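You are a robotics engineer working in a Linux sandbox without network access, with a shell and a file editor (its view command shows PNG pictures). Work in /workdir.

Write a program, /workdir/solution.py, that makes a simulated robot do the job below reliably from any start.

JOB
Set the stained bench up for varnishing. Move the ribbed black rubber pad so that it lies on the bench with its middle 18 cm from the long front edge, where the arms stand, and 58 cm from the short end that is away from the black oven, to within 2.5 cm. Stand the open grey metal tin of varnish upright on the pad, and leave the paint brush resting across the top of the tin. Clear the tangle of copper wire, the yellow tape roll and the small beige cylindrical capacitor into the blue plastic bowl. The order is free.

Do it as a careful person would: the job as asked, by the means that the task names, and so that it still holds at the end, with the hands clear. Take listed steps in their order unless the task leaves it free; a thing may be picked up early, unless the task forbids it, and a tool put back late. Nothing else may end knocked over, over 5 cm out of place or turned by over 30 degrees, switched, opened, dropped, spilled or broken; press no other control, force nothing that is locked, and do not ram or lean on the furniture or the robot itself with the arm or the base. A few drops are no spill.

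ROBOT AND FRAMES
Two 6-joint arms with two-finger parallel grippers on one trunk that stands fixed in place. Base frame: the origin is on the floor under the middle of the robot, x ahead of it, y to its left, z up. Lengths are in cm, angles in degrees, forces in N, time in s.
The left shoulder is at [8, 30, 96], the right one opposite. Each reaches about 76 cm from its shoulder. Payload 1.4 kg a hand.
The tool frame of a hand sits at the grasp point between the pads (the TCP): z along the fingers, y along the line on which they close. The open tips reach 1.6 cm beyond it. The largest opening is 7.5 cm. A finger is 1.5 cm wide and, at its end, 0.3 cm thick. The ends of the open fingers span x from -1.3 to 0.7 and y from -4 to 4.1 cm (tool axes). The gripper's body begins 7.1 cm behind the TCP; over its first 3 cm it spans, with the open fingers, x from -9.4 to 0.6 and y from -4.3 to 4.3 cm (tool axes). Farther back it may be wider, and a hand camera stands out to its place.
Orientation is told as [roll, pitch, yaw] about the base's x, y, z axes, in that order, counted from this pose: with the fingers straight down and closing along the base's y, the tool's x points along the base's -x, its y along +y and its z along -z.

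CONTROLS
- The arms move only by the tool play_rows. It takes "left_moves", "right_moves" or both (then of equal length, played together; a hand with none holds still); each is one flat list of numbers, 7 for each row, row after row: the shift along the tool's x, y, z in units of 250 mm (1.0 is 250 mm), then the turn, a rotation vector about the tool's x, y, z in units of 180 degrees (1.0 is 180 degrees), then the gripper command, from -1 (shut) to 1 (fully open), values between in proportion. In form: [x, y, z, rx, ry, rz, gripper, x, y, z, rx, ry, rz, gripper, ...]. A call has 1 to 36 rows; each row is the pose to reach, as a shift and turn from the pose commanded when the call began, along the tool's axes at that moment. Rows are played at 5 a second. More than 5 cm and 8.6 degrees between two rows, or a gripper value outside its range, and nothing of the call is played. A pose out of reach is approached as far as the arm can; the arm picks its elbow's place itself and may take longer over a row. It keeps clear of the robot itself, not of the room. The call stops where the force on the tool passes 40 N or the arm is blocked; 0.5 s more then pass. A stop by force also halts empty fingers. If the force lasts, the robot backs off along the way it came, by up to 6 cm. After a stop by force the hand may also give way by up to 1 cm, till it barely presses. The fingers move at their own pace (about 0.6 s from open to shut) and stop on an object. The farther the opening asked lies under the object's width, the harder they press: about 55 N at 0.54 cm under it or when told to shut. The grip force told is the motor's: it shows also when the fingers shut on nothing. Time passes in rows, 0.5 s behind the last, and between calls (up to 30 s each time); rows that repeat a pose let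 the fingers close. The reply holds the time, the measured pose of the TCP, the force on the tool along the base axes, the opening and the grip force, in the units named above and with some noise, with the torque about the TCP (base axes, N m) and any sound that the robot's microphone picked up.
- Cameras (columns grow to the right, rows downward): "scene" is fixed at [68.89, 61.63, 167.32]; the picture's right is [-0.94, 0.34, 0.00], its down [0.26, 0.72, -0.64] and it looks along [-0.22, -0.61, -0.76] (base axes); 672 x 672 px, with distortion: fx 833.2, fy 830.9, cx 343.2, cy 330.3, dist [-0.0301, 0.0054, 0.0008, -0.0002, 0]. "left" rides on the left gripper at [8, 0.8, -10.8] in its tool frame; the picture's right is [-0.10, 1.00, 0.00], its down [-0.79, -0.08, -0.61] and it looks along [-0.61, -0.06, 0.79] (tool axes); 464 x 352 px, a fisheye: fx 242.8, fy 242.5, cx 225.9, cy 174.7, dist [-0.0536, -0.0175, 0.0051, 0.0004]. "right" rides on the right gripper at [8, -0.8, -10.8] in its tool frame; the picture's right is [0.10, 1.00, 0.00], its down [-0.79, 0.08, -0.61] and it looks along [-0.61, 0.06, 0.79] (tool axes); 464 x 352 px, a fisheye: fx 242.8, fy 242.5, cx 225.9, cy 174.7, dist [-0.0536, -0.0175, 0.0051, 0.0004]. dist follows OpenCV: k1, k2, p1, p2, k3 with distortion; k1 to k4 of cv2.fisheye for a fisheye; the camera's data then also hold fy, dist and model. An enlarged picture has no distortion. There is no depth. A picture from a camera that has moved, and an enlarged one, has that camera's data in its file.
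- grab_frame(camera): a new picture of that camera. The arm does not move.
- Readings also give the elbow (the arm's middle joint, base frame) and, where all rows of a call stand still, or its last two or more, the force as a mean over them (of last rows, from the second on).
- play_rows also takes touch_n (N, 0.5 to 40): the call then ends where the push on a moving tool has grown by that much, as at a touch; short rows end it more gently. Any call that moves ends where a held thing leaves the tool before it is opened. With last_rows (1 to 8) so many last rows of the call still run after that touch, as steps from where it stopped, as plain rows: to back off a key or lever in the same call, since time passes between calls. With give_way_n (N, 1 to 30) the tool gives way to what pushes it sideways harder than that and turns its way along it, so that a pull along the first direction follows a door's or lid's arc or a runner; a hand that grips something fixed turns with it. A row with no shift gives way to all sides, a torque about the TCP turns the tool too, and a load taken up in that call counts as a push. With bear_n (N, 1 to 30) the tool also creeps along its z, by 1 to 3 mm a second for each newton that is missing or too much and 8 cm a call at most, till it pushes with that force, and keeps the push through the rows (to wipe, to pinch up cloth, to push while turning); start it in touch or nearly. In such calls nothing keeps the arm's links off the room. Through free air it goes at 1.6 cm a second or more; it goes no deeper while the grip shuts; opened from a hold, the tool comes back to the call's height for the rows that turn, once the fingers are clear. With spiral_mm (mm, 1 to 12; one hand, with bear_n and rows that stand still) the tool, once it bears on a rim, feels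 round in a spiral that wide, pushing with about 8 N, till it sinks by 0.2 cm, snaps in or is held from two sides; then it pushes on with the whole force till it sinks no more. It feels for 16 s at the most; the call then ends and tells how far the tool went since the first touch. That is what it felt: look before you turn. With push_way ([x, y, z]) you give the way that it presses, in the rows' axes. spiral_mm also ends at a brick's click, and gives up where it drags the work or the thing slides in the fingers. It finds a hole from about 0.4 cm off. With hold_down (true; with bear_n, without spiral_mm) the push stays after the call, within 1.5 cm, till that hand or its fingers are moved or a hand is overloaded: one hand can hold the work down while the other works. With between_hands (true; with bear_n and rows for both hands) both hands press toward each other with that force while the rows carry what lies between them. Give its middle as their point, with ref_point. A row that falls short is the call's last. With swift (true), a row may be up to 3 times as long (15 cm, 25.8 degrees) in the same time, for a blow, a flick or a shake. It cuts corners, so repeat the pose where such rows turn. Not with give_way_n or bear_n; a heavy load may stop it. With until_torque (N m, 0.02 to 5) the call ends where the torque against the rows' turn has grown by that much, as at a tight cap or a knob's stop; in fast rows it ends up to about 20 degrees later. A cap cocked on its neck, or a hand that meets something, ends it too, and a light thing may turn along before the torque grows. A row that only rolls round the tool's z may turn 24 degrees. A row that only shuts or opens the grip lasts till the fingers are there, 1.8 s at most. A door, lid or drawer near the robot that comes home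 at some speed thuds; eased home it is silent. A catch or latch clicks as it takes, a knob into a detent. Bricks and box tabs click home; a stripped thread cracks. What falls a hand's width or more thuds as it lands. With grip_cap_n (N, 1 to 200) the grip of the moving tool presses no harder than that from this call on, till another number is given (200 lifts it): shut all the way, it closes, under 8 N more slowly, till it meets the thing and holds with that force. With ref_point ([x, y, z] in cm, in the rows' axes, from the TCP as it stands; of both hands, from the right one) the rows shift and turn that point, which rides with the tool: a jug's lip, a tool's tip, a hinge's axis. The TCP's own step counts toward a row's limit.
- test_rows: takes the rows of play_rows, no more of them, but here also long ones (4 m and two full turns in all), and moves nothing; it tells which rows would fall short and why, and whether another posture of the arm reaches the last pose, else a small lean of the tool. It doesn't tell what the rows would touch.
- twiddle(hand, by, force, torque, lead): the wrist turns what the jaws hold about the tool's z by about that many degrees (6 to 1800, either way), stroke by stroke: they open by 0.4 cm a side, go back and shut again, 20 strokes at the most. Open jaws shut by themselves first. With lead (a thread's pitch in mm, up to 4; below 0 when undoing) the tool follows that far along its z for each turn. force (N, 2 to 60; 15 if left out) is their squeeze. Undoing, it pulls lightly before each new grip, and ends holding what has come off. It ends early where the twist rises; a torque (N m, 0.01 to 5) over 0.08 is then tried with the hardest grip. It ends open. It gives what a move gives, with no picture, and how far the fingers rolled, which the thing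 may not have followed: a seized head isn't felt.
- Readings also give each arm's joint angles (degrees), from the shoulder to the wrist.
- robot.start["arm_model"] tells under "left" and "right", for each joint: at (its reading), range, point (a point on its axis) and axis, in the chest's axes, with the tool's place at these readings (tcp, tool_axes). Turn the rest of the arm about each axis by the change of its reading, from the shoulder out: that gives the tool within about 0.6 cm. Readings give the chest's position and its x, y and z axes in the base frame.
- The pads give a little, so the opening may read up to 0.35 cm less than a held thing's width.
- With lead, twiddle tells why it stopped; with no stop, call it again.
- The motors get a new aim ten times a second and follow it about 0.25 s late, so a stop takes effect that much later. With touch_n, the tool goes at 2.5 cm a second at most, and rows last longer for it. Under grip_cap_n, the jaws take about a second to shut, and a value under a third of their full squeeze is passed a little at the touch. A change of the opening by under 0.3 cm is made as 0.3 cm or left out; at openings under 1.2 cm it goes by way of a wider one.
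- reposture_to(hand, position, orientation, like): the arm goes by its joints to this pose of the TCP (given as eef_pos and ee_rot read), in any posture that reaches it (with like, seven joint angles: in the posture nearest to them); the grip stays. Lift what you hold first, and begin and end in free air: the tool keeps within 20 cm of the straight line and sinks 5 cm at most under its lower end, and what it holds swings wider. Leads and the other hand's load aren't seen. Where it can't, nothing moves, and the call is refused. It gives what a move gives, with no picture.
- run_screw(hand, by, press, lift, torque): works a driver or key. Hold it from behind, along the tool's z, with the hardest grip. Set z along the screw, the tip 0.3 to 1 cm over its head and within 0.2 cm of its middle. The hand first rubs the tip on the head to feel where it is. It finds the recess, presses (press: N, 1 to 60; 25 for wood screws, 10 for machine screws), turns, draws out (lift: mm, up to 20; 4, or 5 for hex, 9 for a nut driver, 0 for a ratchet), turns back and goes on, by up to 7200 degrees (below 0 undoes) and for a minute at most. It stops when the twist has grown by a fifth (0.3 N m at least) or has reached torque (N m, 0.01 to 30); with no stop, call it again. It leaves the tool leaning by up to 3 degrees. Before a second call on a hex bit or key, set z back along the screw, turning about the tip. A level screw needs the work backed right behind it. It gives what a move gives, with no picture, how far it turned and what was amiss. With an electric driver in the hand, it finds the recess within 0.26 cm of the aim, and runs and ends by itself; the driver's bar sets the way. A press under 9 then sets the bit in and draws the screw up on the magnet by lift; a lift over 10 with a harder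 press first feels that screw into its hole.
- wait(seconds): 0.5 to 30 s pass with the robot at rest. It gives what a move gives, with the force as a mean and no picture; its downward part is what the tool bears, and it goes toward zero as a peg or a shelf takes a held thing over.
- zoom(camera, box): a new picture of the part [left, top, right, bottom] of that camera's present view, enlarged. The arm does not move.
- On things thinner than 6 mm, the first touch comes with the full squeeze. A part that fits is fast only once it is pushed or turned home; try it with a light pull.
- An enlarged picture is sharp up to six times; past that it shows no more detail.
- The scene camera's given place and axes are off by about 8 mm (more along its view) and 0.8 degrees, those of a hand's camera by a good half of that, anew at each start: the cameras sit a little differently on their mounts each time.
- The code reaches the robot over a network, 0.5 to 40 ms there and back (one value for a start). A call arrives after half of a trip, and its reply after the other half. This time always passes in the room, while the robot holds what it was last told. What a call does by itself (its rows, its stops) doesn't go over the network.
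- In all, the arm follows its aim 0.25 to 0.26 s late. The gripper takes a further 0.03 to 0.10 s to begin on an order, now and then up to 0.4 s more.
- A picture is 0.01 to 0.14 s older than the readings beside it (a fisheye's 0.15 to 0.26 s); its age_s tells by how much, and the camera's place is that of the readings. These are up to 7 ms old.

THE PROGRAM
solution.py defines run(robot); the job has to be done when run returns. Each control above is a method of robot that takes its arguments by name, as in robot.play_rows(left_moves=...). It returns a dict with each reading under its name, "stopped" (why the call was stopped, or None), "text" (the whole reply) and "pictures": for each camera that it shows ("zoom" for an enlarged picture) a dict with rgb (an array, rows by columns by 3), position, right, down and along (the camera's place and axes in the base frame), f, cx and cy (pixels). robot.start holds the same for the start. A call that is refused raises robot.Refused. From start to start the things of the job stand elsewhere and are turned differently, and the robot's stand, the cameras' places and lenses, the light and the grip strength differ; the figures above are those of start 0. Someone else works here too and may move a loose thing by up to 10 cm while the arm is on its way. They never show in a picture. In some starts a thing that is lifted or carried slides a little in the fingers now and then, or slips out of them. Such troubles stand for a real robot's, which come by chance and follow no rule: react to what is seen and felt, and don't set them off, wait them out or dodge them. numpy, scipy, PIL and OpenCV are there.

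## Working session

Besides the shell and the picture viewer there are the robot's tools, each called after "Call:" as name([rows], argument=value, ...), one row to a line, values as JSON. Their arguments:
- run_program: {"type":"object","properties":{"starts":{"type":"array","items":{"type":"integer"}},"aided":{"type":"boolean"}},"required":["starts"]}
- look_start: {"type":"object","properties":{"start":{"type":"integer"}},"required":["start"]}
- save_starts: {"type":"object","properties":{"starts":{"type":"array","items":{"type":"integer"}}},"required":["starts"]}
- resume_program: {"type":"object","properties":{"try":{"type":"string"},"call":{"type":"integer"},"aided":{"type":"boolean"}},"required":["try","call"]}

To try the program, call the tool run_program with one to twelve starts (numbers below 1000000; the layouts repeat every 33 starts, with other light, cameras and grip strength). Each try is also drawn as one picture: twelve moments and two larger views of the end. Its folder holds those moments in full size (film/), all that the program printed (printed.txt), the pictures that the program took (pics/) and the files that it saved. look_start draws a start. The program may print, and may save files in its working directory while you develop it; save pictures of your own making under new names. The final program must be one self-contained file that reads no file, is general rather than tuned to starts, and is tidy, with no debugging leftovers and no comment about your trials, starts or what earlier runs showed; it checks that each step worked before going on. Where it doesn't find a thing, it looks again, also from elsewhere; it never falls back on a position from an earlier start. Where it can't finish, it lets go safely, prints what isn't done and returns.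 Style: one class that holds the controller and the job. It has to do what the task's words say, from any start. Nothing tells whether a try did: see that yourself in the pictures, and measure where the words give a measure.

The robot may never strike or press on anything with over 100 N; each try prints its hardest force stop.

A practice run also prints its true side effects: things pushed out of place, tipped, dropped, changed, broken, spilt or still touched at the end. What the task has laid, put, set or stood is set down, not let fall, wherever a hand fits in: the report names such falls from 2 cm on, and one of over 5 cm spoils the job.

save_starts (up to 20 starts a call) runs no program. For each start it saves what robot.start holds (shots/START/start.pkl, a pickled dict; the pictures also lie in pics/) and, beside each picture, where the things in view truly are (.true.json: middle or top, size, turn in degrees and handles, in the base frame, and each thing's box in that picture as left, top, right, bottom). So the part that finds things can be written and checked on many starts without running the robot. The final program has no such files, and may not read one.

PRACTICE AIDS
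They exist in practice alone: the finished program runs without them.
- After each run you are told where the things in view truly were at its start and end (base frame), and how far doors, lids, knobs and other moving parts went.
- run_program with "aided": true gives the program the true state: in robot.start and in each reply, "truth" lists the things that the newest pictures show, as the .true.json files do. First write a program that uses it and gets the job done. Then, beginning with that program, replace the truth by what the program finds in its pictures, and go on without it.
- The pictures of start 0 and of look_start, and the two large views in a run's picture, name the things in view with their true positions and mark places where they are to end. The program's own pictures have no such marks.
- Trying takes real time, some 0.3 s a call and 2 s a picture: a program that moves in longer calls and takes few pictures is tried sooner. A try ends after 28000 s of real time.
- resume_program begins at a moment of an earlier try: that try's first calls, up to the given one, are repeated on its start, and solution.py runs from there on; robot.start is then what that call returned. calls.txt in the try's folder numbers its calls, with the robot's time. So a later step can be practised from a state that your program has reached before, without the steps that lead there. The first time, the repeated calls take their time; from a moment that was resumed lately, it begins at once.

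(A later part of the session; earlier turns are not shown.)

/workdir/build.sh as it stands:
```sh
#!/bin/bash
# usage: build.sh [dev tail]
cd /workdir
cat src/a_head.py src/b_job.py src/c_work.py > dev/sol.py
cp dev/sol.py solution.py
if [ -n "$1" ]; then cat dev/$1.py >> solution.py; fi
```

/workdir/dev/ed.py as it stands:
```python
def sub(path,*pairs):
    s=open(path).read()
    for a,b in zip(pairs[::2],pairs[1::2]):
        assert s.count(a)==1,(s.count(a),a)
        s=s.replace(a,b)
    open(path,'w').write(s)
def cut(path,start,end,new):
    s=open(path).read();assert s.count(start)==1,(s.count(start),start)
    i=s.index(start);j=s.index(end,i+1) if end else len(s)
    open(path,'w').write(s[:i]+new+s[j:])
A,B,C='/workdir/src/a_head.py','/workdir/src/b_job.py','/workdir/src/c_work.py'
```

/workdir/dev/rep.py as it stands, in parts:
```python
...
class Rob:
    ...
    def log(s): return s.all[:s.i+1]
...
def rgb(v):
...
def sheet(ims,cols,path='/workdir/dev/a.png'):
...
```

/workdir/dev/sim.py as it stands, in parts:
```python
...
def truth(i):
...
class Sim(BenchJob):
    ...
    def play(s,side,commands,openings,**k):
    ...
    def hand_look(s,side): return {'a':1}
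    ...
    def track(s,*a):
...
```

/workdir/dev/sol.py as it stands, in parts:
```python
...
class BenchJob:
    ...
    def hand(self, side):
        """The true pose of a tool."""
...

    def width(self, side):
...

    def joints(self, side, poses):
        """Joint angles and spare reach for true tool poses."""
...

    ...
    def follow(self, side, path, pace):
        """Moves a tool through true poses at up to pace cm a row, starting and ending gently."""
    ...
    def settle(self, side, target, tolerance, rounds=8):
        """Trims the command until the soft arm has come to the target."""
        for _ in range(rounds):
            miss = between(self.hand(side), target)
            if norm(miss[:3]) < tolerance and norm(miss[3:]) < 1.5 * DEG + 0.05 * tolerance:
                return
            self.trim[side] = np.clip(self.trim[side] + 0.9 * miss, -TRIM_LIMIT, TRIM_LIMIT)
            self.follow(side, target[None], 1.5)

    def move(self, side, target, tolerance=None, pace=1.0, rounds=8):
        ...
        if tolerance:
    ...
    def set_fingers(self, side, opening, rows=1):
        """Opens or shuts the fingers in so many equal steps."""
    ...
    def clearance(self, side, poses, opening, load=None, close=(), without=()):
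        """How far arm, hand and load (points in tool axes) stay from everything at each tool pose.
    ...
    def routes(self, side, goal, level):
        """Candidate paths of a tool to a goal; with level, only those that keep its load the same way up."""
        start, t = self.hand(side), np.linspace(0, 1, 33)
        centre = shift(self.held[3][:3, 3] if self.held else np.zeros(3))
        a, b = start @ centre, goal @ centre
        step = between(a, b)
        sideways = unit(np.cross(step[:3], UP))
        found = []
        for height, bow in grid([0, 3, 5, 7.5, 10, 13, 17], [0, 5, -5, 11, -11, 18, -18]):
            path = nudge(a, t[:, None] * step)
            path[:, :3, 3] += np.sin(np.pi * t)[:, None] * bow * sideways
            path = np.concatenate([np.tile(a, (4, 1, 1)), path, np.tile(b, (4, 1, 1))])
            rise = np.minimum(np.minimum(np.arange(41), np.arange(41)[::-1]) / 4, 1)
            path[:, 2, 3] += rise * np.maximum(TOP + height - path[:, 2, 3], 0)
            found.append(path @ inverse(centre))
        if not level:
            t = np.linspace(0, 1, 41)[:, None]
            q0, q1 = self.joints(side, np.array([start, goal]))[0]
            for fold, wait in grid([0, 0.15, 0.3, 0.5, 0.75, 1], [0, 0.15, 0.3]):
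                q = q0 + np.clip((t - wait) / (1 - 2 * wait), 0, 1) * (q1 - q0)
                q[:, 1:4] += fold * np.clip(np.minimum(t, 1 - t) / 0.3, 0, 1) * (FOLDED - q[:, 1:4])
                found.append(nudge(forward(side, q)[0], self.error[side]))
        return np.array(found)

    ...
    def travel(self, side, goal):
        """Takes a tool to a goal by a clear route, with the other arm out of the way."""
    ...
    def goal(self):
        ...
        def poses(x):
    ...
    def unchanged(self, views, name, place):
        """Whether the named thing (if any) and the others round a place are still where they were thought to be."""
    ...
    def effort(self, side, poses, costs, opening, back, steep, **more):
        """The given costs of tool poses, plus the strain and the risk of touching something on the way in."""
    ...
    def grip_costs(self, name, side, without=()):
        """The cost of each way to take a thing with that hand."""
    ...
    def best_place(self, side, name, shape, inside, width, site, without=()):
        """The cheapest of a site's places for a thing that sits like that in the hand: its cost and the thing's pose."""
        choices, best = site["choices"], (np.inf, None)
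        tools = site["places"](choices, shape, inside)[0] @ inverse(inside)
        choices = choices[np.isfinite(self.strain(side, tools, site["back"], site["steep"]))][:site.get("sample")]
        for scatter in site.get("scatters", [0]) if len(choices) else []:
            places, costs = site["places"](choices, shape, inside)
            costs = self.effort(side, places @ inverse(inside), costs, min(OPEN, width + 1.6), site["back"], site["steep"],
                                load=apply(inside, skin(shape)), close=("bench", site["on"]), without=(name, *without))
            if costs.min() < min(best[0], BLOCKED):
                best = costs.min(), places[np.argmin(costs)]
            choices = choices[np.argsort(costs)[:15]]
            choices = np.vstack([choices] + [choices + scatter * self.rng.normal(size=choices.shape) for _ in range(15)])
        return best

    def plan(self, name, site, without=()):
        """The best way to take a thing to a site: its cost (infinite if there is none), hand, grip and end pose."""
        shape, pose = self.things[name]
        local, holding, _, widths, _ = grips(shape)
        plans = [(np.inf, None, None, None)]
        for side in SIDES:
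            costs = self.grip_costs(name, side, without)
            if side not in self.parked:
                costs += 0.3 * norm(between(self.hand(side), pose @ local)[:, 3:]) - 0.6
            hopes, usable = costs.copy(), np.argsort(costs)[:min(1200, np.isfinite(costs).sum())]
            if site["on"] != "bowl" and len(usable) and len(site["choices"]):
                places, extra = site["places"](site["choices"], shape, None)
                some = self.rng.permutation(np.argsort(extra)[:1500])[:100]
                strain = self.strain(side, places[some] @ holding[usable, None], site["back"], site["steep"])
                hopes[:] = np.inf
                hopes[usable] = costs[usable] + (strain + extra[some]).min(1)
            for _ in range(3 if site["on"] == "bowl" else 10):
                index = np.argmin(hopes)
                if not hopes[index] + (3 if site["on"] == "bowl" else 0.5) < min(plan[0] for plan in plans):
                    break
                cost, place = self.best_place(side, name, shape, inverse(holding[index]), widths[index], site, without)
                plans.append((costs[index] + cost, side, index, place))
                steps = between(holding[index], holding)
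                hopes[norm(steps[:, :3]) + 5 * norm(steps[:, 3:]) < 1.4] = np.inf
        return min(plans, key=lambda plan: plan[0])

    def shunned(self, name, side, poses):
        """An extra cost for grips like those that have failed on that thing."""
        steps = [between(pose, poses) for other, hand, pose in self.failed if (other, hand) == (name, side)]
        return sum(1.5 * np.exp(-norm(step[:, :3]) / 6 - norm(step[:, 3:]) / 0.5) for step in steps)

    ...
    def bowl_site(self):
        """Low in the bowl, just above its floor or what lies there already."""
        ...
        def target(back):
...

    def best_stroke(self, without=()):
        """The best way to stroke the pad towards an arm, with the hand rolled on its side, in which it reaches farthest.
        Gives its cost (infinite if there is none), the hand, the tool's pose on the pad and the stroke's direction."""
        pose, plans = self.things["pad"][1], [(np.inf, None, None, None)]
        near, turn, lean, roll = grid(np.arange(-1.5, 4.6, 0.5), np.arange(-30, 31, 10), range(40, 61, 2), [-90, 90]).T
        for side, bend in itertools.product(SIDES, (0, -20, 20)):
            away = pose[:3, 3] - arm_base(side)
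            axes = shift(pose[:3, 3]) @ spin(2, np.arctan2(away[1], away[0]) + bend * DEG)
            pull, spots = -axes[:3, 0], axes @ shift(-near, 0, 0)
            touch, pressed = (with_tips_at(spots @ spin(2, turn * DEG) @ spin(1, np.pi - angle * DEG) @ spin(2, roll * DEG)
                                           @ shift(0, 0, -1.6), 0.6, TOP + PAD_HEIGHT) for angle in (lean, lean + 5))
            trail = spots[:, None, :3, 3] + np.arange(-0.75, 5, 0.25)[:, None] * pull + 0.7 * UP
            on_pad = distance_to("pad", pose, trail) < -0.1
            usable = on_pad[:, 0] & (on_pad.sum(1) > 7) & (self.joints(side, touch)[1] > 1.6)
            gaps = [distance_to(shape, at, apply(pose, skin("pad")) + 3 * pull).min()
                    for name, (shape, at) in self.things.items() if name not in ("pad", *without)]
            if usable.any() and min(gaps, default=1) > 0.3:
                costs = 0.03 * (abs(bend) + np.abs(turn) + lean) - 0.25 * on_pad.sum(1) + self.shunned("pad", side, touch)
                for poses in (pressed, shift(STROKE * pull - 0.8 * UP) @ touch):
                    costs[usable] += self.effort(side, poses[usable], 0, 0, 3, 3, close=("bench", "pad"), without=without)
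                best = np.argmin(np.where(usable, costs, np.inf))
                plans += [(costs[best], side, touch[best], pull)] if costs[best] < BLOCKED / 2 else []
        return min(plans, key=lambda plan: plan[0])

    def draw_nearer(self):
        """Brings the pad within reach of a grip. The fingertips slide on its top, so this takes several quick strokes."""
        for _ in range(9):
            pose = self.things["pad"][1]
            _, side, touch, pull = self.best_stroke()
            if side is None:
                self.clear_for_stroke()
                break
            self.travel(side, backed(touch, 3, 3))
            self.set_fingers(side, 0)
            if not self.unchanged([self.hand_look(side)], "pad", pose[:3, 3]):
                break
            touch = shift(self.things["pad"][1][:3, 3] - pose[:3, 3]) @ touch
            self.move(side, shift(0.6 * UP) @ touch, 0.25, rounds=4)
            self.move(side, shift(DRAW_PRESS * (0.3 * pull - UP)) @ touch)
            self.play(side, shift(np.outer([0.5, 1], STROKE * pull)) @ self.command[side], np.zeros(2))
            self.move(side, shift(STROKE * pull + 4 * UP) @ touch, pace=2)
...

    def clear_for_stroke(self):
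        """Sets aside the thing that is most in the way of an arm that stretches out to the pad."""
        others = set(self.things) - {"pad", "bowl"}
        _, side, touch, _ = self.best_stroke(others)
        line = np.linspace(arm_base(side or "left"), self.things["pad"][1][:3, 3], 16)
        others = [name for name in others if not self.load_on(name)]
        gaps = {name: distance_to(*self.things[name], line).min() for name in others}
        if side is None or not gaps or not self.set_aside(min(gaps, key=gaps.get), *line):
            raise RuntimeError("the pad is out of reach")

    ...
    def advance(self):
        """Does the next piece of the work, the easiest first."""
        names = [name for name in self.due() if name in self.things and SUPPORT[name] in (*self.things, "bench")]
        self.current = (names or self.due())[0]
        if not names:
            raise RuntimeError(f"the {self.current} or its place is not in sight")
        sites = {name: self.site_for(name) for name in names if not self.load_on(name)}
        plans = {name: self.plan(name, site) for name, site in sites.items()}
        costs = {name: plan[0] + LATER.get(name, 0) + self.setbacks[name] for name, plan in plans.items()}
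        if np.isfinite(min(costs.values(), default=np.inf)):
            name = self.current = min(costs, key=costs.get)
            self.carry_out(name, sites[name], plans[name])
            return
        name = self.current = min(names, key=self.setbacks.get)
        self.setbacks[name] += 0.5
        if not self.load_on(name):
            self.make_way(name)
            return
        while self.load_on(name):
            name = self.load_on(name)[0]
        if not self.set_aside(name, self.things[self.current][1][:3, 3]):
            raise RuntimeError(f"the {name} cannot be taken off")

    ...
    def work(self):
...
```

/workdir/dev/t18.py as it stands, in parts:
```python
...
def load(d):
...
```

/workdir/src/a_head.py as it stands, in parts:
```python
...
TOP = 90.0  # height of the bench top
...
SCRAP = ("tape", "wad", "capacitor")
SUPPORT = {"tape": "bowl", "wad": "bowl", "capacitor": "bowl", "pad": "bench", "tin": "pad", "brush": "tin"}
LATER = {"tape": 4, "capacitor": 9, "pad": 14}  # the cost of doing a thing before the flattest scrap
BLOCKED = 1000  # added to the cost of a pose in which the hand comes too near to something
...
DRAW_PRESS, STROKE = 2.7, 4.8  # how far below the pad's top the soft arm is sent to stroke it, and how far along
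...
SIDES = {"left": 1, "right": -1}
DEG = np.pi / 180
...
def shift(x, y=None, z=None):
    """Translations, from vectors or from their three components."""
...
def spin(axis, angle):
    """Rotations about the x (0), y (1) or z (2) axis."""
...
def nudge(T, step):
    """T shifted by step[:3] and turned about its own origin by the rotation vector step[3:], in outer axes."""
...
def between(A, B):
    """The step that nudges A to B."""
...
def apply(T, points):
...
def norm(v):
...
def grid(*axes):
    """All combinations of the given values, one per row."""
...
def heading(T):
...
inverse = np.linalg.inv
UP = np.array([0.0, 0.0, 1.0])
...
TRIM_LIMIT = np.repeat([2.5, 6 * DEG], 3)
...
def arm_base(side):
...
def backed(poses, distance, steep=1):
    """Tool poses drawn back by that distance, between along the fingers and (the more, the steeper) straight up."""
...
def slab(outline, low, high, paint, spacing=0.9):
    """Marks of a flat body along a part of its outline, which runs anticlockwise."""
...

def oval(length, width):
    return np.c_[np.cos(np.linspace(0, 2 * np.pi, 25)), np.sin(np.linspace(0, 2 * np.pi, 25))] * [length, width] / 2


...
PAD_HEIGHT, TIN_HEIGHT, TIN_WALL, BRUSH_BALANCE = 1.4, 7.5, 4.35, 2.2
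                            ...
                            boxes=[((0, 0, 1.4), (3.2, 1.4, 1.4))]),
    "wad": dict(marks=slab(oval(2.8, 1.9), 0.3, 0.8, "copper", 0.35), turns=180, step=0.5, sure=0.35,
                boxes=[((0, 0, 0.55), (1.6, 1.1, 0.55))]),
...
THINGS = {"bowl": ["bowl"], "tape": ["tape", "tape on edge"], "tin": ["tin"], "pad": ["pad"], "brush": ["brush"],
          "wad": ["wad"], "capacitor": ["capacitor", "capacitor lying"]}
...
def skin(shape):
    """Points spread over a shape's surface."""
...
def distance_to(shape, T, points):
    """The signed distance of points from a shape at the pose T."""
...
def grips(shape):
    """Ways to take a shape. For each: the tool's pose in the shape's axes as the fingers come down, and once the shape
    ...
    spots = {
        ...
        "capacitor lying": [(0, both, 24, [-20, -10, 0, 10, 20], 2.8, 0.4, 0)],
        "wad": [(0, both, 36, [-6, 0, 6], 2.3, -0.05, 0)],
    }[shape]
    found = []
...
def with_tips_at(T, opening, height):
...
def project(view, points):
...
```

```bash
cd /workdir && cat > dev/t28.py <<'E'
from rep import *
import glob
def rd(r,side):
    T=shift(r[side+'_eef_pos']);T[:3,:3]=Rotation.from_euler('xyz',r[side+'_ee_rot'],degrees=True).as_matrix()*[-1,1,-1];return T
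for d in sys.argv[1:]:
    try: L=pickle.load(open(d+'/log.pkl','rb'))
    except Exception: continue
    T={}
    for i,(n,k,r) in enumerate(L):
        old=dict(T);T.update(tr.poses(r.get('truth',[])))
        if k.get('grip_cap_n')==14 and 'wad' in old:
            side='left' if 'left_moves' in k else 'right';H=rd(L[i-1][2],side);y=H[:3,1]
            f=lambda W:((np.arctan2(y[1],y[0])-heading(W))/DEG)%180-90
            print(d,i,side,'mismatch %.0f -> %.0f'%(f(old['wad']),f(T['wad'])),'slope %.0f lean %.0f'%(np.arcsin(y[2])/DEG,np.arccos(-H[2,2])/DEG),'w',r[side+'_gripper_width'],'next',[L[j][2].get(side+'_gripper_width') for j in range(i+1,i+6)],'moved',(T['wad']-old['wad'])[:3,3])
E
python dev/t28.py runs/00[6-9]* runs/01[01]* runs/020*; cat > dev/t29.py <<'E'
from t18 import *
ims=[]
for d in sys.argv[1:]:
    J=load(d);v=J.views[0];W=J.robot.truth['wad'].copy();W[:3,3]=J.things['wad'][1][:3,3]
    g=grid(np.arange(-2.5,2.5,.02),np.arange(-2.5,2.5,.02),[.5]);px=project(v,apply(W,g)).reshape(250,250,2).transpose(1,0,2)[::-1]
    im=cv2.remap(rgb(v),np.float32(px),None,cv2.INTER_CUBIC);cv2.rectangle(im,(45,70),(205,180),(0,255,0));ims.append(im)
sheet(ims,5)
E
python dev/t29.py runs/020_start12 runs/020_start30 runs/020_start2 runs/010_start0 runs/007_start8
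```

```text
runs/010_start0 52 right mismatch -35 -> 10 slope 1 lean 39 w 2.18 next [4.18, 4.18, 7.48, 7.48, None] moved [2. 0. 0.]
runs/010_start0 109 right mismatch 5 -> 6 slope 1 lean 42 w 2.1 next [2.1, 2.1, 2.1, 2.1, None] moved [ 0.  -0.1  0. ]
runs/011_start2 76 right mismatch -16 -> -16 slope 2 lean 19 w 2.06 next [2.06, 2.06, 2.06, None, None] moved [0. 0. 0.]
runs/020_start12 78 right mismatch -26 -> 2 slope -6 lean 19 w 0.0 next [5.07, 5.1, 7.49, 7.49, None] moved [-1.1 -1.   0. ]
runs/020_start12 112 right mismatch -16 -> -13 slope -5 lean 19 w 2.04 next [2.04, 2.04, 2.04, 2.04, None] moved [-0.1  0.   0. ]
runs/020_start12 173 right mismatch 5 -> 5 slope 0 lean 30 w 2.09 next [2.09, 2.09, 2.09, 2.09, 2.09] moved [0.  0.2 0. ]
runs/020_start2 109 right mismatch -53 -> -54 slope -7 lean 26 w 2.69 next [2.69, 2.69, 2.69, 2.69, 2.69] moved [0. 0. 0.]
runs/020_start30 54 right mismatch -27 -> -2 slope -6 lean 46 w 1.53 next [1.53, 1.53, 1.53, 1.53, 1.53] moved [ 0.3 -0.6  0. ]
```

View /workdir/dev/a.png

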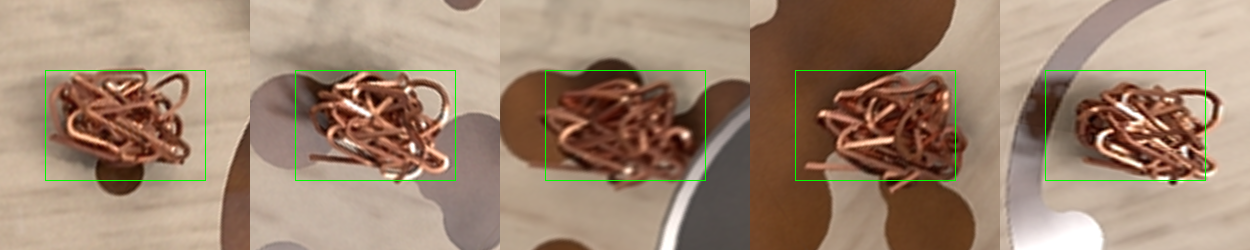

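```bash
cd /workdir && python - <<'E'
import sys;sys.path.insert(0,'dev')
from ed import *
sub(A,'''def oval(length, width):
    return np.c_[np.cos(np.linspace(0, 2 * np.pi, 25)), np.sin(np.linspace(0, 2 * np.pi, 25))] * [length, width] / 2
''','''def oval(length, width, turn=0.0):
    angles = np.linspace(0, 2 * np.pi, 25)
    return np.c_[length * np.cos(angles), width * np.sin(angles)] @ spin(2, turn)[:2, :2].T / 2
''','slab(oval(2.8, 1.9), 0.3','slab(oval(2.8, 1.9, -18 * DEG), 0.3',
'"wad": [(0, both, 36, [-6, 0, 6], 2.3, -0.05, 0)]','"wad": [(0, both, 21, [0], 2.2, -0.05, 0)]')
sub(B,"""            self.trim[side] = np.clip(self.trim[side] + 0.9 * miss, -TRIM_LIMIT, TRIM_LIMIT)
            self.follow(side, target[None], 1.5)
""","""            trim = np.clip(self.trim[side] + 0.9 * miss, -TRIM_LIMIT, TRIM_LIMIT)
            if self.joints(side, nudge(target, trim))[1] < 0.15:
                return
            self.trim[side] = trim
            self.follow(side, target[None], 1.5)
""")
cut(C,"    def best_stroke(","    def clear_for_stroke(",'''    def best_stroke(self, without=()):
        """The best way to stroke the pad towards an arm, with the hand rolled on its side, where it reaches farthest.
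        Gives its cost (infinite if there is none), the hand, the tool's pose on the pad and the stroke's direction."""
        pose, plans = self.things["pad"][1], [(np.inf, None, None, None)]
        near, aside, turn, lean, roll = grid(np.r_[-1.5:4:0.5, 4:6:0.25], [0, -1.2, 1.2], range(-30, 31, 10),
                                             range(40, 65, 2), [-90, 90]).T
        for side, bend in itertools.product(SIDES, (0, -20, 20)):
            away = pose[:3, 3] - arm_base(side)
            axes = shift(pose[:3, 3]) @ spin(2, np.arctan2(away[1], away[0]) + bend * DEG)
            pull, spots = -axes[:3, 0], axes @ shift(-near, aside, 0)
            touch, pressed = (with_tips_at(spots @ spin(2, turn * DEG) @ spin(1, np.pi - angle * DEG) @ spin(2, roll * DEG)
                                           @ shift(0, 0, -1.6), 0.6, TOP + PAD_HEIGHT) for angle in (lean, lean + 4))
            trail = spots[:, None, :3, 3] + np.arange(-0.75, 5, 0.25)[:, None] * pull + 0.7 * UP
            on_pad, spare = distance_to("pad", pose, trail) < -0.1, self.joints(side, touch)[1]
            usable = on_pad[:, 0] & (on_pad.sum(1) > 4) & (spare > 0.9)
            gaps = [distance_to(shape, at, apply(pose, skin("pad")) + 3 * pull).min()
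                    for name, (shape, at) in self.things.items() if name not in ("pad", *without)]
            if usable.any() and min(gaps, default=1) > 0.3:
                costs = 0.03 * (abs(bend) + np.abs(turn) + lean) + 0.4 * np.abs(aside) - 0.25 * on_pad.sum(1)
                costs += 2.5 * np.maximum(1.7 - spare, 0) + self.shunned("pad", side, touch) + self.detour(side, touch)
                for poses in (pressed, shift(STROKE * pull - 0.8 * UP) @ touch):
                    costs[usable] += self.effort(side, poses[usable], 0, 0, 3, 3, close=("bench", "pad"), without=without)
                best = np.argmin(np.where(usable, costs, np.inf))
                plans += [(costs[best], side, touch[best], pull)] if costs[best] < BLOCKED / 2 else []
        return min(plans, key=lambda plan: plan[0])

    def draw_nearer(self):
        """Brings the pad within reach of a grip. The fingertips slide on its top, so this takes several quick strokes."""
        for _ in range(14):
            _, side, touch, pull = self.best_stroke()
            if side is None:
                self.clear_for_stroke()
                break
            pose = self.things["pad"][1]
            self.travel(side, backed(touch, 3, 3))
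            self.set_fingers(side, 0)
            if not self.unchanged([self.hand_look(side)], "pad", pose[:3, 3]):
                break
            touch, pose = shift(self.things["pad"][1][:3, 3] - pose[:3, 3]) @ touch, self.things["pad"][1]
            if self.joints(side, touch)[1] < 0.7:
                continue
            self.move(side, shift(0.6 * UP) @ touch, 0.25, rounds=4)
            self.move(side, shift(DRAW_PRESS * (0.3 * pull - UP)) @ touch)
            self.play(side, shift(np.outer([0.5, 1], STROKE * pull)) @ self.command[side], np.zeros(2))
            self.move(side, shift(STROKE * pull + 4 * UP) @ touch, pace=2)
            self.things["pad"] = "pad", shift(pull) @ pose
            if self.track("pad", [self.hand_look(side)]) is None:
                raise RuntimeError("the pad is lost from sight")
            if (self.things["pad"][1] - pose)[:3, 3] @ pull < 0.3:
                self.failed.append(("pad", side, touch))
            if self.grip_costs("pad", side).min() < 3:
                break

''')
sub(C,"""            costs = self.grip_costs(name, side, without)
            if side not in self.parked:
                costs += 0.3 * norm(between(self.hand(side), pose @ local)[:, 3:]) - 0.6
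""","""            costs = self.grip_costs(name, side, without) + self.detour(side, pose @ local)
""","""    def shunned(self""",'''    def detour(self, side, poses):
        """A cost that favours a hand that is out over the bench already, turned as it is."""
        return 0 if side in self.parked else 0.3 * norm(between(self.hand(side), poses)[:, 3:]) - 0.6

    def shunned(self''')
E
./build.sh rec; cat > dev/t30.py <<'E'
from sim import *
for i in (30,2,11,12):
  for pitch,dx in ((2,0),(-3,0),(-7,-.4),(-7,-1)):
    J=Sim(i);J.error['left']=np.r_[dx,0,.6,np.array([1.2,pitch,-.3])*DEG];J.things['pad']='pad',shift(.3,0,0)@J.things['pad'][1];t=time.time()
    c,side,T,pull=J.best_stroke(set(THINGS)-{'pad','bowl'})
    print(i,pitch,dx,side,side and ('%.1f'%c,(inverse(J.things['pad'][1])@T@[0,0,1.6,1])[:2],'lean %.0f spare %.1f'%(np.arccos(-T[2,2])/DEG,J.joints(side,T)[1])),'%.1fs'%(time.time()-t))
E
python dev/t30.py
```

```text
30 2 0 left ('4.3', array([ 5.1, -1.3]), 'lean 54 spare 1.8') 1.1s
30 -3 0 left ('6.1', array([ 5.6, -1.5]), 'lean 56 spare 1.5') 0.7s
30 -7 -0.4 left ('9.3', array([ 5.6, -1.5]), 'lean 60 spare 1.2') 0.4s
30 -7 -1 left ('10.9', array([ 5.6, -1.5]), 'lean 62 spare 1.3') 0.3s
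2 2 0 left ('4.2', array([ 4.7, -1.6]), 'lean 54 spare 1.7') 0.9s
2 -3 0 left ('5.8', array([ 5.5, -1.8]), 'lean 56 spare 1.6') 0.6s
2 -7 -0.4 left ('8.8', array([ 5.5, -1.8]), 'lean 60 spare 1.4') 0.4s
2 -7 -1 left ('10.4', array([ 5.5, -1.8]), 'lean 62 spare 1.5') 0.3s
11 2 0 left ('4.5', array([ 4.3, -1.3]), 'lean 56 spare 1.8') 1.1s
11 -3 0 left ('6.1', array([ 5.5, -1.6]), 'lean 56 spare 1.6') 0.7s
11 -7 -0.4 left ('8.9', array([ 5.5, -1.6]), 'lean 60 spare 1.3') 0.4s
11 -7 -1 left ('10.5', array([ 5.5, -1.6]), 'lean 62 spare 1.4') 0.3s
12 2 0 left ('2.1', array([ 2.9, -0.6]), 'lean 54 spare 1.7') 1.4s
12 -3 0 left ('3.7', array([ 4.4, -0.9]), 'lean 54 spare 1.6') 1.2s
12 -7 -0.4 left ('5.5', array([ 5.4, -1.2]), 'lean 56 spare 1.6') 0.7s
12 -7 -1 left ('6.3', array([ 5.4, -1.2]), 'lean 58 spare 1.8') 0.6s
```

```bash
cd /workdir && python - <<'E'
import sys;sys.path.insert(0,'dev')
from ed import *
sub(C,"""                costs = 0.03 * (abs(bend) + np.abs(turn) + lean) + 0.4 * np.abs(aside) - 0.25 * on_pad.sum(1)
""","""                costs = 0.03 * (abs(bend) + np.abs(turn)) + 0.4 * np.abs(aside) + 12 * np.exp(-on_pad.sum(1) / 10)
""","usable = on_pad[:, 0] & (on_pad.sum(1) > 4)","usable = on_pad[:, 0] & (on_pad.sum(1) > 5)")
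E
./build.sh rec; python dev/t30.py; cat > dev/t31.py <<'E'
from sim import *
class S(Sim):
    def best_route(s,side,goal):
        r=super().best_route(side,goal)
        if r is None:
            paths=s.routes(side,goal,s.held is not None and s.held[1] not in SCRAP);sp=s.joints(side,paths)[1]
            load=apply(s.held[3],skin(s.held[2])) if s.held else None
            room=s.clearance(side,paths.reshape(-1,4,4),s.width(side),load).reshape(len(paths),-1)
            print('NO ROUTE',s.hand(side)[:3,3],goal[:3,3],s.joints(side,np.array([s.hand(side),goal]))[0]/DEG,sp[0,[0,-1]],room[0,[0,-1]],'\n',np.c_[sp.min(1),room.min(1)].reshape(7,-1),{n:P[:3,3] for n,(_,P) in s.things.items()},file=sys.stderr)
        return r
J=S(int(sys.argv[1]));J.work();print(J.notes)
E
python dev/t31.py 14
```

```text
30 2 0 left ('9.6', array([ 4.4, -1.1]), 'lean 56 spare 1.7') 1.1s
30 -3 0 left ('12.1', array([ 4.8, -2.5]), 'lean 58 spare 1.7') 0.7s
30 -7 -0.4 left ('15.8', array([ 5.3, -2.6]), 'lean 60 spare 1.2') 0.4s
30 -7 -1 left ('17.3', array([ 5.3, -2.6]), 'lean 62 spare 1.3') 0.4s
2 2 0 left ('9.6', array([ 4.3, -1.4]), 'lean 56 spare 1.8') 0.8s
2 -3 0 left ('12.0', array([ 4.3, -1.4]), 'lean 60 spare 1.7') 0.5s
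2 -7 -0.4 left ('15.5', array([ 5.2, -1.8]), 'lean 60 spare 1.1') 0.4s
2 -7 -1 left ('17.1', array([ 5.2, -1.8]), 'lean 62 spare 1.2') 0.3s
11 2 0 left ('9.7', array([ 4.3, -1.3]), 'lean 56 spare 1.8') 1.0s
11 -3 0 left ('12.0', array([ 4.3, -1.3]), 'lean 60 spare 1.6') 0.6s
11 -7 -0.4 left ('15.6', array([ 5.3, -1.5]), 'lean 60 spare 1.1') 0.4s
11 -7 -1 left ('17.2', array([ 5.3, -1.5]), 'lean 62 spare 1.2') 0.4s
12 2 0 left ('6.9', array([ 2.9, -0.6]), 'lean 54 spare 1.7') 1.4s
12 -3 0 left ('8.7', array([ 3.9, -0.8]), 'lean 56 spare 1.8') 1.0s
12 -7 -0.4 left ('11.2', array([ 4.6, -1. ]), 'lean 58 spare 1.6') 0.6s
12 -7 -1 left ('12.3', array([ 4.6, -1. ]), 'lean 60 spare 1.7') 0.5s
Setback: no clear route for the left arm
The bench is set up for varnishing.
['wad>bow L 20° 9.4 h2.2', 'tap>bow L 19° 6.3 h3.7', 'cap>bow L 22° 5.9 h3.5', 'pad x3>ben L 46° 3.9', 'pad x3>ben L 46° 4.4', 'tin>pad L 33° 0.7', 'bru x3>tin L 44° 5.0']NO ROUTE [68.9 18.8 94.3] [43.9 17.  94.3] [[-11.2  57.8  36.7  36.9  -3.3  -5.1]
 [-25.1   1.  121.2  11.9 -17.7 -18.9]] [ 1.  16.1] [1.6 2.7] 
 [[ 1.   0.5  1.  -1.3  1.  -0.1  1.  -1.3  1.  -0.1  1.  -1.3  1.  -0.1]
 [ 0.8  0.6  0.8 -0.8  0.8 -0.1  0.8 -0.8  0.8 -0.1  0.8 -0.8  0.8 -0.1]
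 [ 0.1  1.6  0.1 -0.1  0.1 -0.1  0.1 -0.1  0.1 -0.1  0.1 -0.1  0.1 -0.1]
 [-1.   1.6 -1.   0.3 -1.  -0.1 -1.   0.3 -1.  -0.1 -1.   0.3 -1.  -0.1]
 [-2.1  1.6 -2.1  1.6 -2.1  1.6 -2.1  1.6 -2.1  1.6 -2.1  1.6 -2.1  1.6]
 [-3.6  1.6 -3.6  1.6 -3.6  1.6 -3.6  1.6 -3.6  1.6 -3.6  1.6 -3.6  1.6]
 [-5.8  1.6 -5.8  1.6 -5.8  1.6 -5.8  1.6 -5.8  1.6 -5.8  1.6 -5.8  1.6]] {'bowl': array([64.7,  4.2, 90. ]), 'tin': array([59., 29., 90.]), 'brush': array([59.7, 49.1, 90. ])}
```

```bash
cd /workdir && python - <<'E'
import sys;sys.path.insert(0,'dev')
from ed import *
sub(B,"""        for height, bow in grid([0, 3, 5, 7.5, 10, 13, 17], [0, 5, -5, 11, -11, 18, -18]):
""","""        for height, bow, ramp in grid([3, 5, 7.5, 10, 13, 17], [0, 5, -5, 11, -11, 18, -18], [4, 13]):
""","""            rise = np.minimum(np.minimum(np.arange(41), np.arange(41)[::-1]) / 4, 1)
""","""            rise = np.minimum(np.minimum(np.arange(41) / ramp, np.arange(41)[::-1] / 4), 1)
""")
E
./build.sh rec; python dev/t31.py 14; (OMP_NUM_THREADS=1 python dev/sim.py "range(33)" > dev/sim_all.txt 2>&1 &) ; sleep 520; cat dev/sim_all.txt | cut -c1-220
```

```text
The bench is set up for varnishing.
['wad>bow L 20° 9.4 h2.2', 'tap>bow L 19° 6.3 h3.7', 'cap>bow L 22° 5.9 h3.5', 'pad x3>ben L 46° 3.9', 'tin>pad L 36° 0.7', 'bru x3>tin L 44° 4.9']
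 0  26s wad>bow R 37° 9.3 h1.2 | cap>bow R 34° 2.1 h0.9 | pad x5>ben L 37° 2.8 | tap>bow R 44° 7.1 h2.5 | tin>pad L 42° 2.1 | bru x3>tin L 37° 3.6
 1  30s wad>bow R 20° 4.5 h0.7 | tap>bow R 19° 4.5 h2.5 | cap>bow R 40° 4.6 h1.6 | pad x1>ben R 31° 1.1 | tin>pad L 48° 2.5 | bru x3>tin L 37° 2.4
 2  51s tap>bow R 16° 3.1 h0.7 | cap>bow R 34° 2.0 h1.0 | tin>ASIDE L 30° 2.0 | wad>bow L 37° 21.4 h4.6 | DRAW [-9.5  3.2] | pad x5>ben L 46° 3.8 | tin>pad L 36° 0.9 | bru x3>tin L 37° 1.6
 3  35s wad>bow R 25° 11.6 h2.9 | tap>bow R 20° 8.2 h3.5 | pad x1>ben R 34° 1.9 | cap>bow R 22° 6.3 h3.5 | tin>pad L 54° 3.5 | bru x-3>tin L 40° 5.6
 4  29s tap>bow R 34° 4.6 h0.9 | cap>bow R 46° 3.8 h1.1 | pad x3>ben L 43° 3.1 | wad>bow L 37° 20.7 h4.8 | tin>pad L 42° 1.6 | bru x3>tin L 34° 0.9
 5  38s wad>bow R 22° 5.0 h1.1 | tap>bow R 28° 3.6 h2.2 | cap>bow R 43° 3.2 h1.1 | pad x1>ben L 25° 1.2 | tin>pad L 51° 2.6 | bru x3>tin L 37° 1.4
 6  35s wad>bow R 37° 5.7 h1.4 | tap>bow R 19° 4.0 h2.0 | cap>bow R 40° 4.1 h1.6 | tin>ASIDE L 36° 2.1 | pad x5>ben L 52° 9.6 | tin>pad L 36° 0.9 | bru x3>tin L 28° 2.0
 7  33s wad>bow R 14° 4.1 h0.6 | tap>bow R 19° 4.0 h2.6 | cap>bow R 34° 3.5 h1.0 | DRAW [-4.  -0.5] | pad x5>ben R 46° 4.0 | tin>pad L 69° 7.5
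      !! Setback: no clear route for the left arm; Setting down where the hand is: no clear route for the left arm; Setback: the tin or its place is not in sight; Not done: the tin is not in its place.; Not done: the bru
 8  37s wad>bow R 34° 5.2 h1.2 | tap>bow R 43° 4.3 h1.9 | cap>bow R 43° 3.4 h1.0 | pad x1>ben L 40° 2.1 | tin>pad L 42° 1.4 | bru x3>tin L 22° 2.8
 9  22s wad>bow R 20° 3.6 h0.6 | tap>bow R 19° 3.4 h2.4 | cap>bow R 19° 2.0 h1.1 | pad x3>ben R 37° 1.9 | tin>pad R 45° 1.6 | bru x3>tin R 41° 4.0
10  29s tap>bow R 16° 3.0 h0.6 | wad>bow R 34° 10.5 h1.9 | cap>bow R 34° 2.0 h0.8 | pad x3>ben R 46° 5.0 | tin>pad L 39° 1.6 | bru x3>tin L 37° 1.9
11  72s wad>bow R 22° 7.5 h2.1 | tap>bow R 46° 6.8 h3.0 | cap>bow R 40° 5.2 h2.9 | tin>ASIDE L 42° 3.1 | DRAW [0. 0.] | DRAW [-8.6  2.5] | pad x5>ben L 46° 3.9 | tin>pad L 39° 1.1 | bru x3>tin L 31° 0.7
12  41s cap>bow R 31° 9.2 h2.7 | wad>bow R 31° 16.4 h4.1 | tap>bow R 43° 23.3 h5.0 | tin>ASIDE L 36° 3.2 | DRAW [-1.  -0.1] | DRAW [-5.9  1.3] | pad x5>ben L 46° 3.8 | tin>pad L 39° 1.2 | bru x-3>tin L 40° 5.2
13  37s tap>bow R 31° 4.3 h0.7 | wad>bow L 37° 7.7 h3.3 | cap>bow L 19° 4.5 h2.9 | pad x1>ben L 40° 1.8 | tin>pad L 33° 0.7 | bru x3>tin L 25° 0.5
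14  38s wad>bow L 20° 9.4 h2.2 | tap>bow L 19° 6.3 h3.7 | cap>bow L 22° 5.9 h3.5 | pad x3>ben L 46° 3.9 | tin>pad L 36° 0.7 | bru x3>tin L 44° 4.9
15  27s wad>bow R 14° 3.7 h0.7 | tap>bow R 19° 3.2 h2.9 | cap>bow R 34° 2.1 h0.9 | pad x5>ben R 46° 4.6
      !! Setback: no clear route for the right arm; Setting down where the hand is: no clear route for the right arm; Setback: the pad or its place is not in sight; Not done: the pad is not in its place.; Not done: the t
16  44s wad>bow R 16° 5.2 h0.7 | tap>bow R 25° 4.5 h2.4 | cap>bow R 49° 4.6 h0.9 | pad x1>ben L 40° 2.3 | tin>pad L 42° 1.4 | bru x3>tin L 31° 1.0
17  27s wad>bow R 16° 5.1 h1.1 | tap>bow R 25° 5.4 h2.3 | cap>bow R 25° 4.0 h1.9 | pad x5>ben R 52° 10.9
      !! Setback: no clear route for the right arm; Setting down where the hand is: no clear route for the right arm; Setback: the pad or its place is not in sight; Not done: the pad is not in its place.; Not done: the t
18  24s wad>bow R 7° 5.0 h1.0 | tap>bow R 25° 3.6 h2.4 | cap>bow R 25° 3.5 h2.4 | pad x3>ben R 46° 4.5 | tin>pad R 48° 1.9 | bru x3>tin R 40° 3.1
      !! Setback: no clear route for the right arm; Setting down where the hand is: no clear route for the right arm; Setback: the brush or its place is not in sight; Not done: the brush is not in its place.
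19  31s wad>bow R 20° 3.5 h0.7 | tap>bow R 19° 3.2 h2.8 | cap>bow R 34° 2.3 h0.9 | pad x3>ben R 46° 4.9 | tin>pad L 51° 3.0 | bru x3>tin L 37° 1.0
20  43s wad>bow R 37° 6.9 h1.6 | tap>bow R 22° 4.4 h1.7 | cap>bow R 37° 4.3 h1.9 | pad x3>ben L 46° 3.2 | tin>pad L 51° 2.4 | bru x3>tin L 34° 1.4
21  30s wad>bow R 16° 4.5 h0.9 | tap>bow R 31° 4.4 h2.0 | cap>bow R 22° 3.9 h2.3 | pad x3>ben R 43° 2.2 | tin>pad L 45° 2.4 | bru x3>tin L 40° 3.0
22  27s wad>bow R 17° 4.4 h0.6 | tap>bow R 31° 4.4 h3.1 | cap>bow R 43° 3.1 h0.6 | pad x1>ben R 31° 1.0 | tin>pad L 45° 2.2 | bru x3>tin L 43° 2.5
23  24s cap>bow L 16° 10.2 h2.7 | tap>bow L 25° 14.5 h4.2 | pad x1>ben L 40° 2.0 | wad>bow L 43° 23.9 h5.0 | tin>pad L 42° 1.3 | bru x3>tin L 28° 0.8
24  30s wad>bow R 20° 8.3 h0.8 | tap>bow R 28° 4.6 h3.1 | cap>bow L 28° 6.1 h3.6 | pad x5>ben L 43° 3.1 | tin>pad L 42° 1.3 | bru x3>tin L 25° 0.3
25  33s wad>bow R 25° 4.6 h1.0 | tap>bow R 46° 5.8 h2.0 | cap>bow R 37° 3.5 h1.3 | pad x5>ben L 49° 7.5
      !! Setback: no clear route for the left arm; Setting down where the hand is: no clear route for the left arm; Setback: the pad or its place is not in sight; Not done: the pad is not in its place.; Not done: the tin
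26  30s wad>bow R 19° 9.1 h2.6 | tap>bow R 25° 6.3 h3.6 | cap>bow R 37° 5.6 h2.4 | pad x3>ben R 46° 2.6 | tin>pad L 51° 3.1 | bru x3>tin L 46° 3.2
27  31s tap>bow R 19° 5.4 h0.6 | wad>bow R 20° 11.0 h3.6 | cap>bow R 37° 5.3 h2.6 | pad x1>ben R 40° 1.5 | tin>pad L 48° 2.5 | bru x3>tin L 37° 2.0
28  32s wad>bow R 16° 6.4 h1.4 | tap>bow R 19° 5.3 h3.0 | cap>bow R 34° 4.8 h2.9 | pad x1>ben R 37° 1.5 | tin>pad L 57° 4.1 | bru x3>tin L 37° 1.8
29  37s wad>bow R 20° 3.6 h0.6 | tap>bow R 25° 3.6 h2.8 | cap>bow R 52° 3.8 h0.6 | pad x3>ben L 43° 2.8 | tin>pad L 45° 1.9 | bru x3>tin L 28° 0.9
```

```bash
cd /workdir && pkill -f dev/sim.py; python - <<'E'
import sys;sys.path.insert(0,'dev')
from ed import *
sub(B,"grid([3, 5, 7.5, 10, 13, 17], [0, 5, -5, 11, -11, 18, -18], [4, 13])","grid([0, 3.5, 5.5, 8, 11, 16], [0, 5, -5, 11, -11, 18, -18], [4, 13])")
sub(A,'"wad": [(0, both, 21, [0], 2.2, -0.05, 0)]','"wad": [(0, both, 21, [0], 2.2, -0.05, 0), (0, both + 90, 21, [0], 3.0, -0.05, 3)]',
'LATER = {"tape": 4, "capacitor": 9, "pad": 14}','LATER = {"tape": 4, "capacitor": 7, "pad": 10}')
sub(C,"""        costs = {name: plan[0] + LATER.get(name, 0) + self.setbacks[name] for name, plan in plans.items()}
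        if np.isfinite(min(costs.values(), default=np.inf)):
""","""        costs = {name: self.grip_costs(name, side)[index] + LATER.get(name, 0) + self.setbacks[name]
                 for name, (cost, side, index, _) in plans.items() if np.isfinite(cost)}
        if costs:
""")
E
./build.sh rec; OMP_NUM_THREADS=1 timeout 570 python dev/sim.py "[2,4,7,10,12,13,15,17,18,23,25,27,30,31,32,3]" | cut -c1-220
```

```text
 2  78s tap>bow R 16° 3.1 h0.7 | wad>bow R 31° 7.3 h1.9 | cap>bow R 34° 2.0 h0.9 | DRAW [-13.3   4.5] | tin>ASIDE L 30° 1.8 | pad x3>ben L 43° 2.7 | tin>pad L 36° 0.8 | bru x3>tin L 37° 1.6
 4  40s wad>bow R 40° 8.9 h1.3 | tap>bow R 34° 4.0 h1.9 | cap>bow R 46° 3.5 h0.7 | pad x3>ben L 43° 3.1 | tin>pad L 42° 1.5 | bru x3>tin L 34° 0.9
 7  42s wad>bow R 14° 4.1 h0.6 | tap>bow R 19° 4.0 h2.6 | cap>bow R 34° 3.5 h1.0 | DRAW [-4.  -0.5] | pad x5>ben R 46° 4.0 | tin>pad L 69° 7.5 | bru x3>tin R 37° 1.5
10  35s wad>bow R 31° 7.8 h1.3 | tap>bow R 19° 2.8 h2.0 | cap>bow R 34° 2.7 h1.2 | pad x3>ben R 46° 5.0 | tin>pad L 39° 1.6 | bru x3>tin L 37° 1.9
12  46s wad>bow R 40° 38.1 h6.1 | tap>bow R 40° 14.0 h3.9 | cap>bow R 34° 6.7 h3.3 | tin>ASIDE L 36° 3.2 | DRAW [-1.  -0.1] | DRAW [-5.9  1.3] | pad x5>ben L 46° 3.8 | tin>pad L 39° 1.2 | bru x-3>tin L 40° 5.2
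13  41s wad>bow R 28° 8.0 h1.4 | tap>bow R 28° 3.8 h1.9 | cap>bow R 43° 4.1 h1.9 | pad x1>ben L 40° 2.2 | tin>pad L 33° 0.7 | bru x3>tin L 25° 0.5
15  29s wad>bow R 14° 3.7 h0.7 | tap>bow R 19° 3.1 h2.4 | cap>bow R 34° 2.9 h0.9 | pad x5>ben R 46° 4.6 | tin>pad L 54° 3.6 | bru x3>tin L 37° 2.4
17  30s wad>bow R 16° 5.1 h1.1 | tap>bow R 25° 5.4 h2.3 | cap>bow R 25° 4.0 h1.9 | pad x5>ben R 52° 10.9 | tin>pad R 36° 0.8 | bru x3>tin L 37° 2.4
18  26s wad>bow R 7° 5.0 h1.0 | tap>bow R 25° 3.6 h2.4 | cap>bow R 25° 3.5 h2.4 | pad x3>ben R 46° 4.5 | tin>pad R 48° 1.9 | bru x3>tin R 40° 3.1
23  31s wad>bow L 43° 42.9 h6.4 | tap>bow L 22° 13.8 h3.9 | cap>bow L 19° 7.7 h3.8 | pad x1>ben L 40° 2.0 | tin>pad L 42° 1.3 | bru x3>tin L 28° 1.0
25  36s wad>bow R 25° 4.6 h1.0 | tap>bow R 46° 5.8 h2.0 | cap>bow R 37° 3.5 h1.3 | pad x5>ben L 49° 7.5 | tin>pad L 45° 1.5 | bru x3>tin L 34° 2.1
27  35s wad>bow R 25° 10.8 h2.4 | tap>bow R 19° 5.3 h3.0 | cap>bow R 37° 5.1 h2.8 | pad x1>ben R 40° 1.6 | tin>pad L 48° 2.5 | bru x3>tin L 37° 2.0
30  71s wad>bow R 40° 10.3 h1.9 | tap>bow R 31° 5.2 h2.4 | cap>bow R 40° 4.3 h1.6 | DRAW [-10.4   2.4] | pad x1>ben L 49° 4.9 | tin>pad L 33° 0.7 | bru x3>tin L 34° 1.4
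31  41s wad>bow R 25° 6.5 h1.4 | cap>bow R 43° 4.4 h1.5 | tap>bow R 52° 13.3 h3.2 | pad x1>ben L 34° 1.7 | tin>pad L 45° 1.8 | bru x3>tin L 34° 1.0
32 122s wad>bow L 19° 4.3 h1.0 | tap>bow L 13° 3.5 h2.2 | cap>bow L 19° 3.5 h1.2 | DRAW [-13.5   3.7] | DRAW [-6.7  1.9] | pad x5>ben L 40° 3.2 | tin>pad L 48° 2.2 | bru x3>tin L 22° 0.3
 3  35s wad>bow R 25° 11.6 h2.9 | tap>bow R 20° 8.2 h3.5 | cap>bow R 22° 7.3 h3.7 | pad x1>ben R 34° 1.2 | tin>pad L 54° 3.5 | bru x-3>tin L 40° 5.6
```

```bash
cd /workdir && cat > dev/t32.py <<'E'
from sim import *
for i,side in ((12,'right'),(23,'left'),(3,'right')):
  for lean in (20,43):
    J=Sim(i);g=grips('wad');k=np.argmin(np.abs(np.arccos(-g[1][:,2,2])/DEG-lean)+g[4]);inside=inverse(g[1][k])
    for heavy in (0,0,0,1):
        site=J.bowl_site();t=time.time()
        if heavy: site['sample']=2000;site['scatters']=np.repeat(site['scatters'],4,axis=0)
        c,P=J.best_place(side,'wad','wad',inside,2.2,site);T=P@g[1][k];q,sp=J.joints(side,T)
        print(i,lean,heavy,'%.1f h %.1f'%(c,apply(P,skin('wad'))[:,2].min()-90.4),(P-J.things['bowl'][1])[:2,3],'lean %.0f'%(np.arccos(-T[2,2])/DEG),(q/DEG).round(),'sp %.1f room %.1f'%(sp,J.clearance(side,T[None],3.8,close=('bench','bowl'))[0]),'%.1fs'%(time.time()-t))
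E
python dev/t32.py
```

```text
12 20 0 22.7 h 4.7 [3.5 1.8] lean 67 [ 9. 62. 38. 11. -4.  5.] sp 1.1 room 0.8 0.5sTraceback (most recent call last):
  File "/workdir/dev/t32.py", line 8, in <module>
    c,P=J.best_place(side,'wad','wad',inside,2.2,site);T=P@g[1][k];q,sp=J.joints(side,T)
                                                         ~^~~~~~~~
ValueError: matmul: Input operand 0 does not have enough dimensions (has 0, gufunc core with signature (n?,k),(k,m?)->(n?,m?) requires 1)
```

```bash
cd /workdir && cat > dev/t32.py <<'E'
from sim import *
for i,side in ((12,'right'),(23,'left'),(3,'right')):
  for lean in (20,):
    J=Sim(i);g=grips('wad');k=np.argmin(np.abs(np.arccos(-g[1][:,2,2])/DEG-lean)+g[4]);inside=inverse(g[1][k])
    for heavy in eval(sys.argv[1]):
        site=J.bowl_site();t=time.time()
        if heavy: site['choices']=np.vstack([J.bowl_site()['choices'] for _ in range(10)]);site['sample']=2000;site['scatters']=np.repeat(site['scatters'],4,axis=0)
        c,P=J.best_place(side,'wad','wad',inside,2.2,site)
        if P is None: print(i,'none');continue
        T=P@g[1][k];q,sp=J.joints(side,T)
        print(i,lean,heavy,'%.1f h %.1f'%(c,apply(P,skin('wad'))[:,2].min()-90.4),(P-J.things['bowl'][1])[:2,3],'lean %.0f'%(np.arccos(-T[2,2])/DEG),(q/DEG).round(),'sp %.1f room %.1f'%(sp,J.clearance(side,T[None],3.8,close=('bench','bowl'))[0]),'%.1fs'%(time.time()-t))
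E
python dev/t32.py "(1,1,1)"
```

```text
12 none
12 20 1 14.3 h 4.0 [0.  2.2] lean 57 [10. 59. 37. 25.  0. 11.] sp 1.0 room 0.4 3.0s
12 20 1 12.6 h 3.7 [2.6 1.5] lean 62 [11. 64. 33. 20.  5. 10.] sp 0.7 room 0.5 2.6s
23 none
23 20 1 14.7 h 3.9 [ 1.  -1.2] lean 61 [ 2. 63. 32. 21.  4. -4.] sp 0.7 room 0.4 3.4s
23 none
3 20 1 9.8 h 2.3 [ 4.4 -1.3] lean 60 [  4.  64.  33.  21.   4. -10.] sp 0.7 room 0.5 3.2s
3 20 1 10.3 h 2.5 [3.5 2.5] lean 59 [ 2. 63. 34. 22. -8. 10.] sp 0.8 room 0.4 3.0s
3 20 1 9.7 h 2.4 [4.5 1.2] lean 62 [ 3. 62. 39. 16.  1. 16.] sp 1.3 room 0.4 3.4s
```

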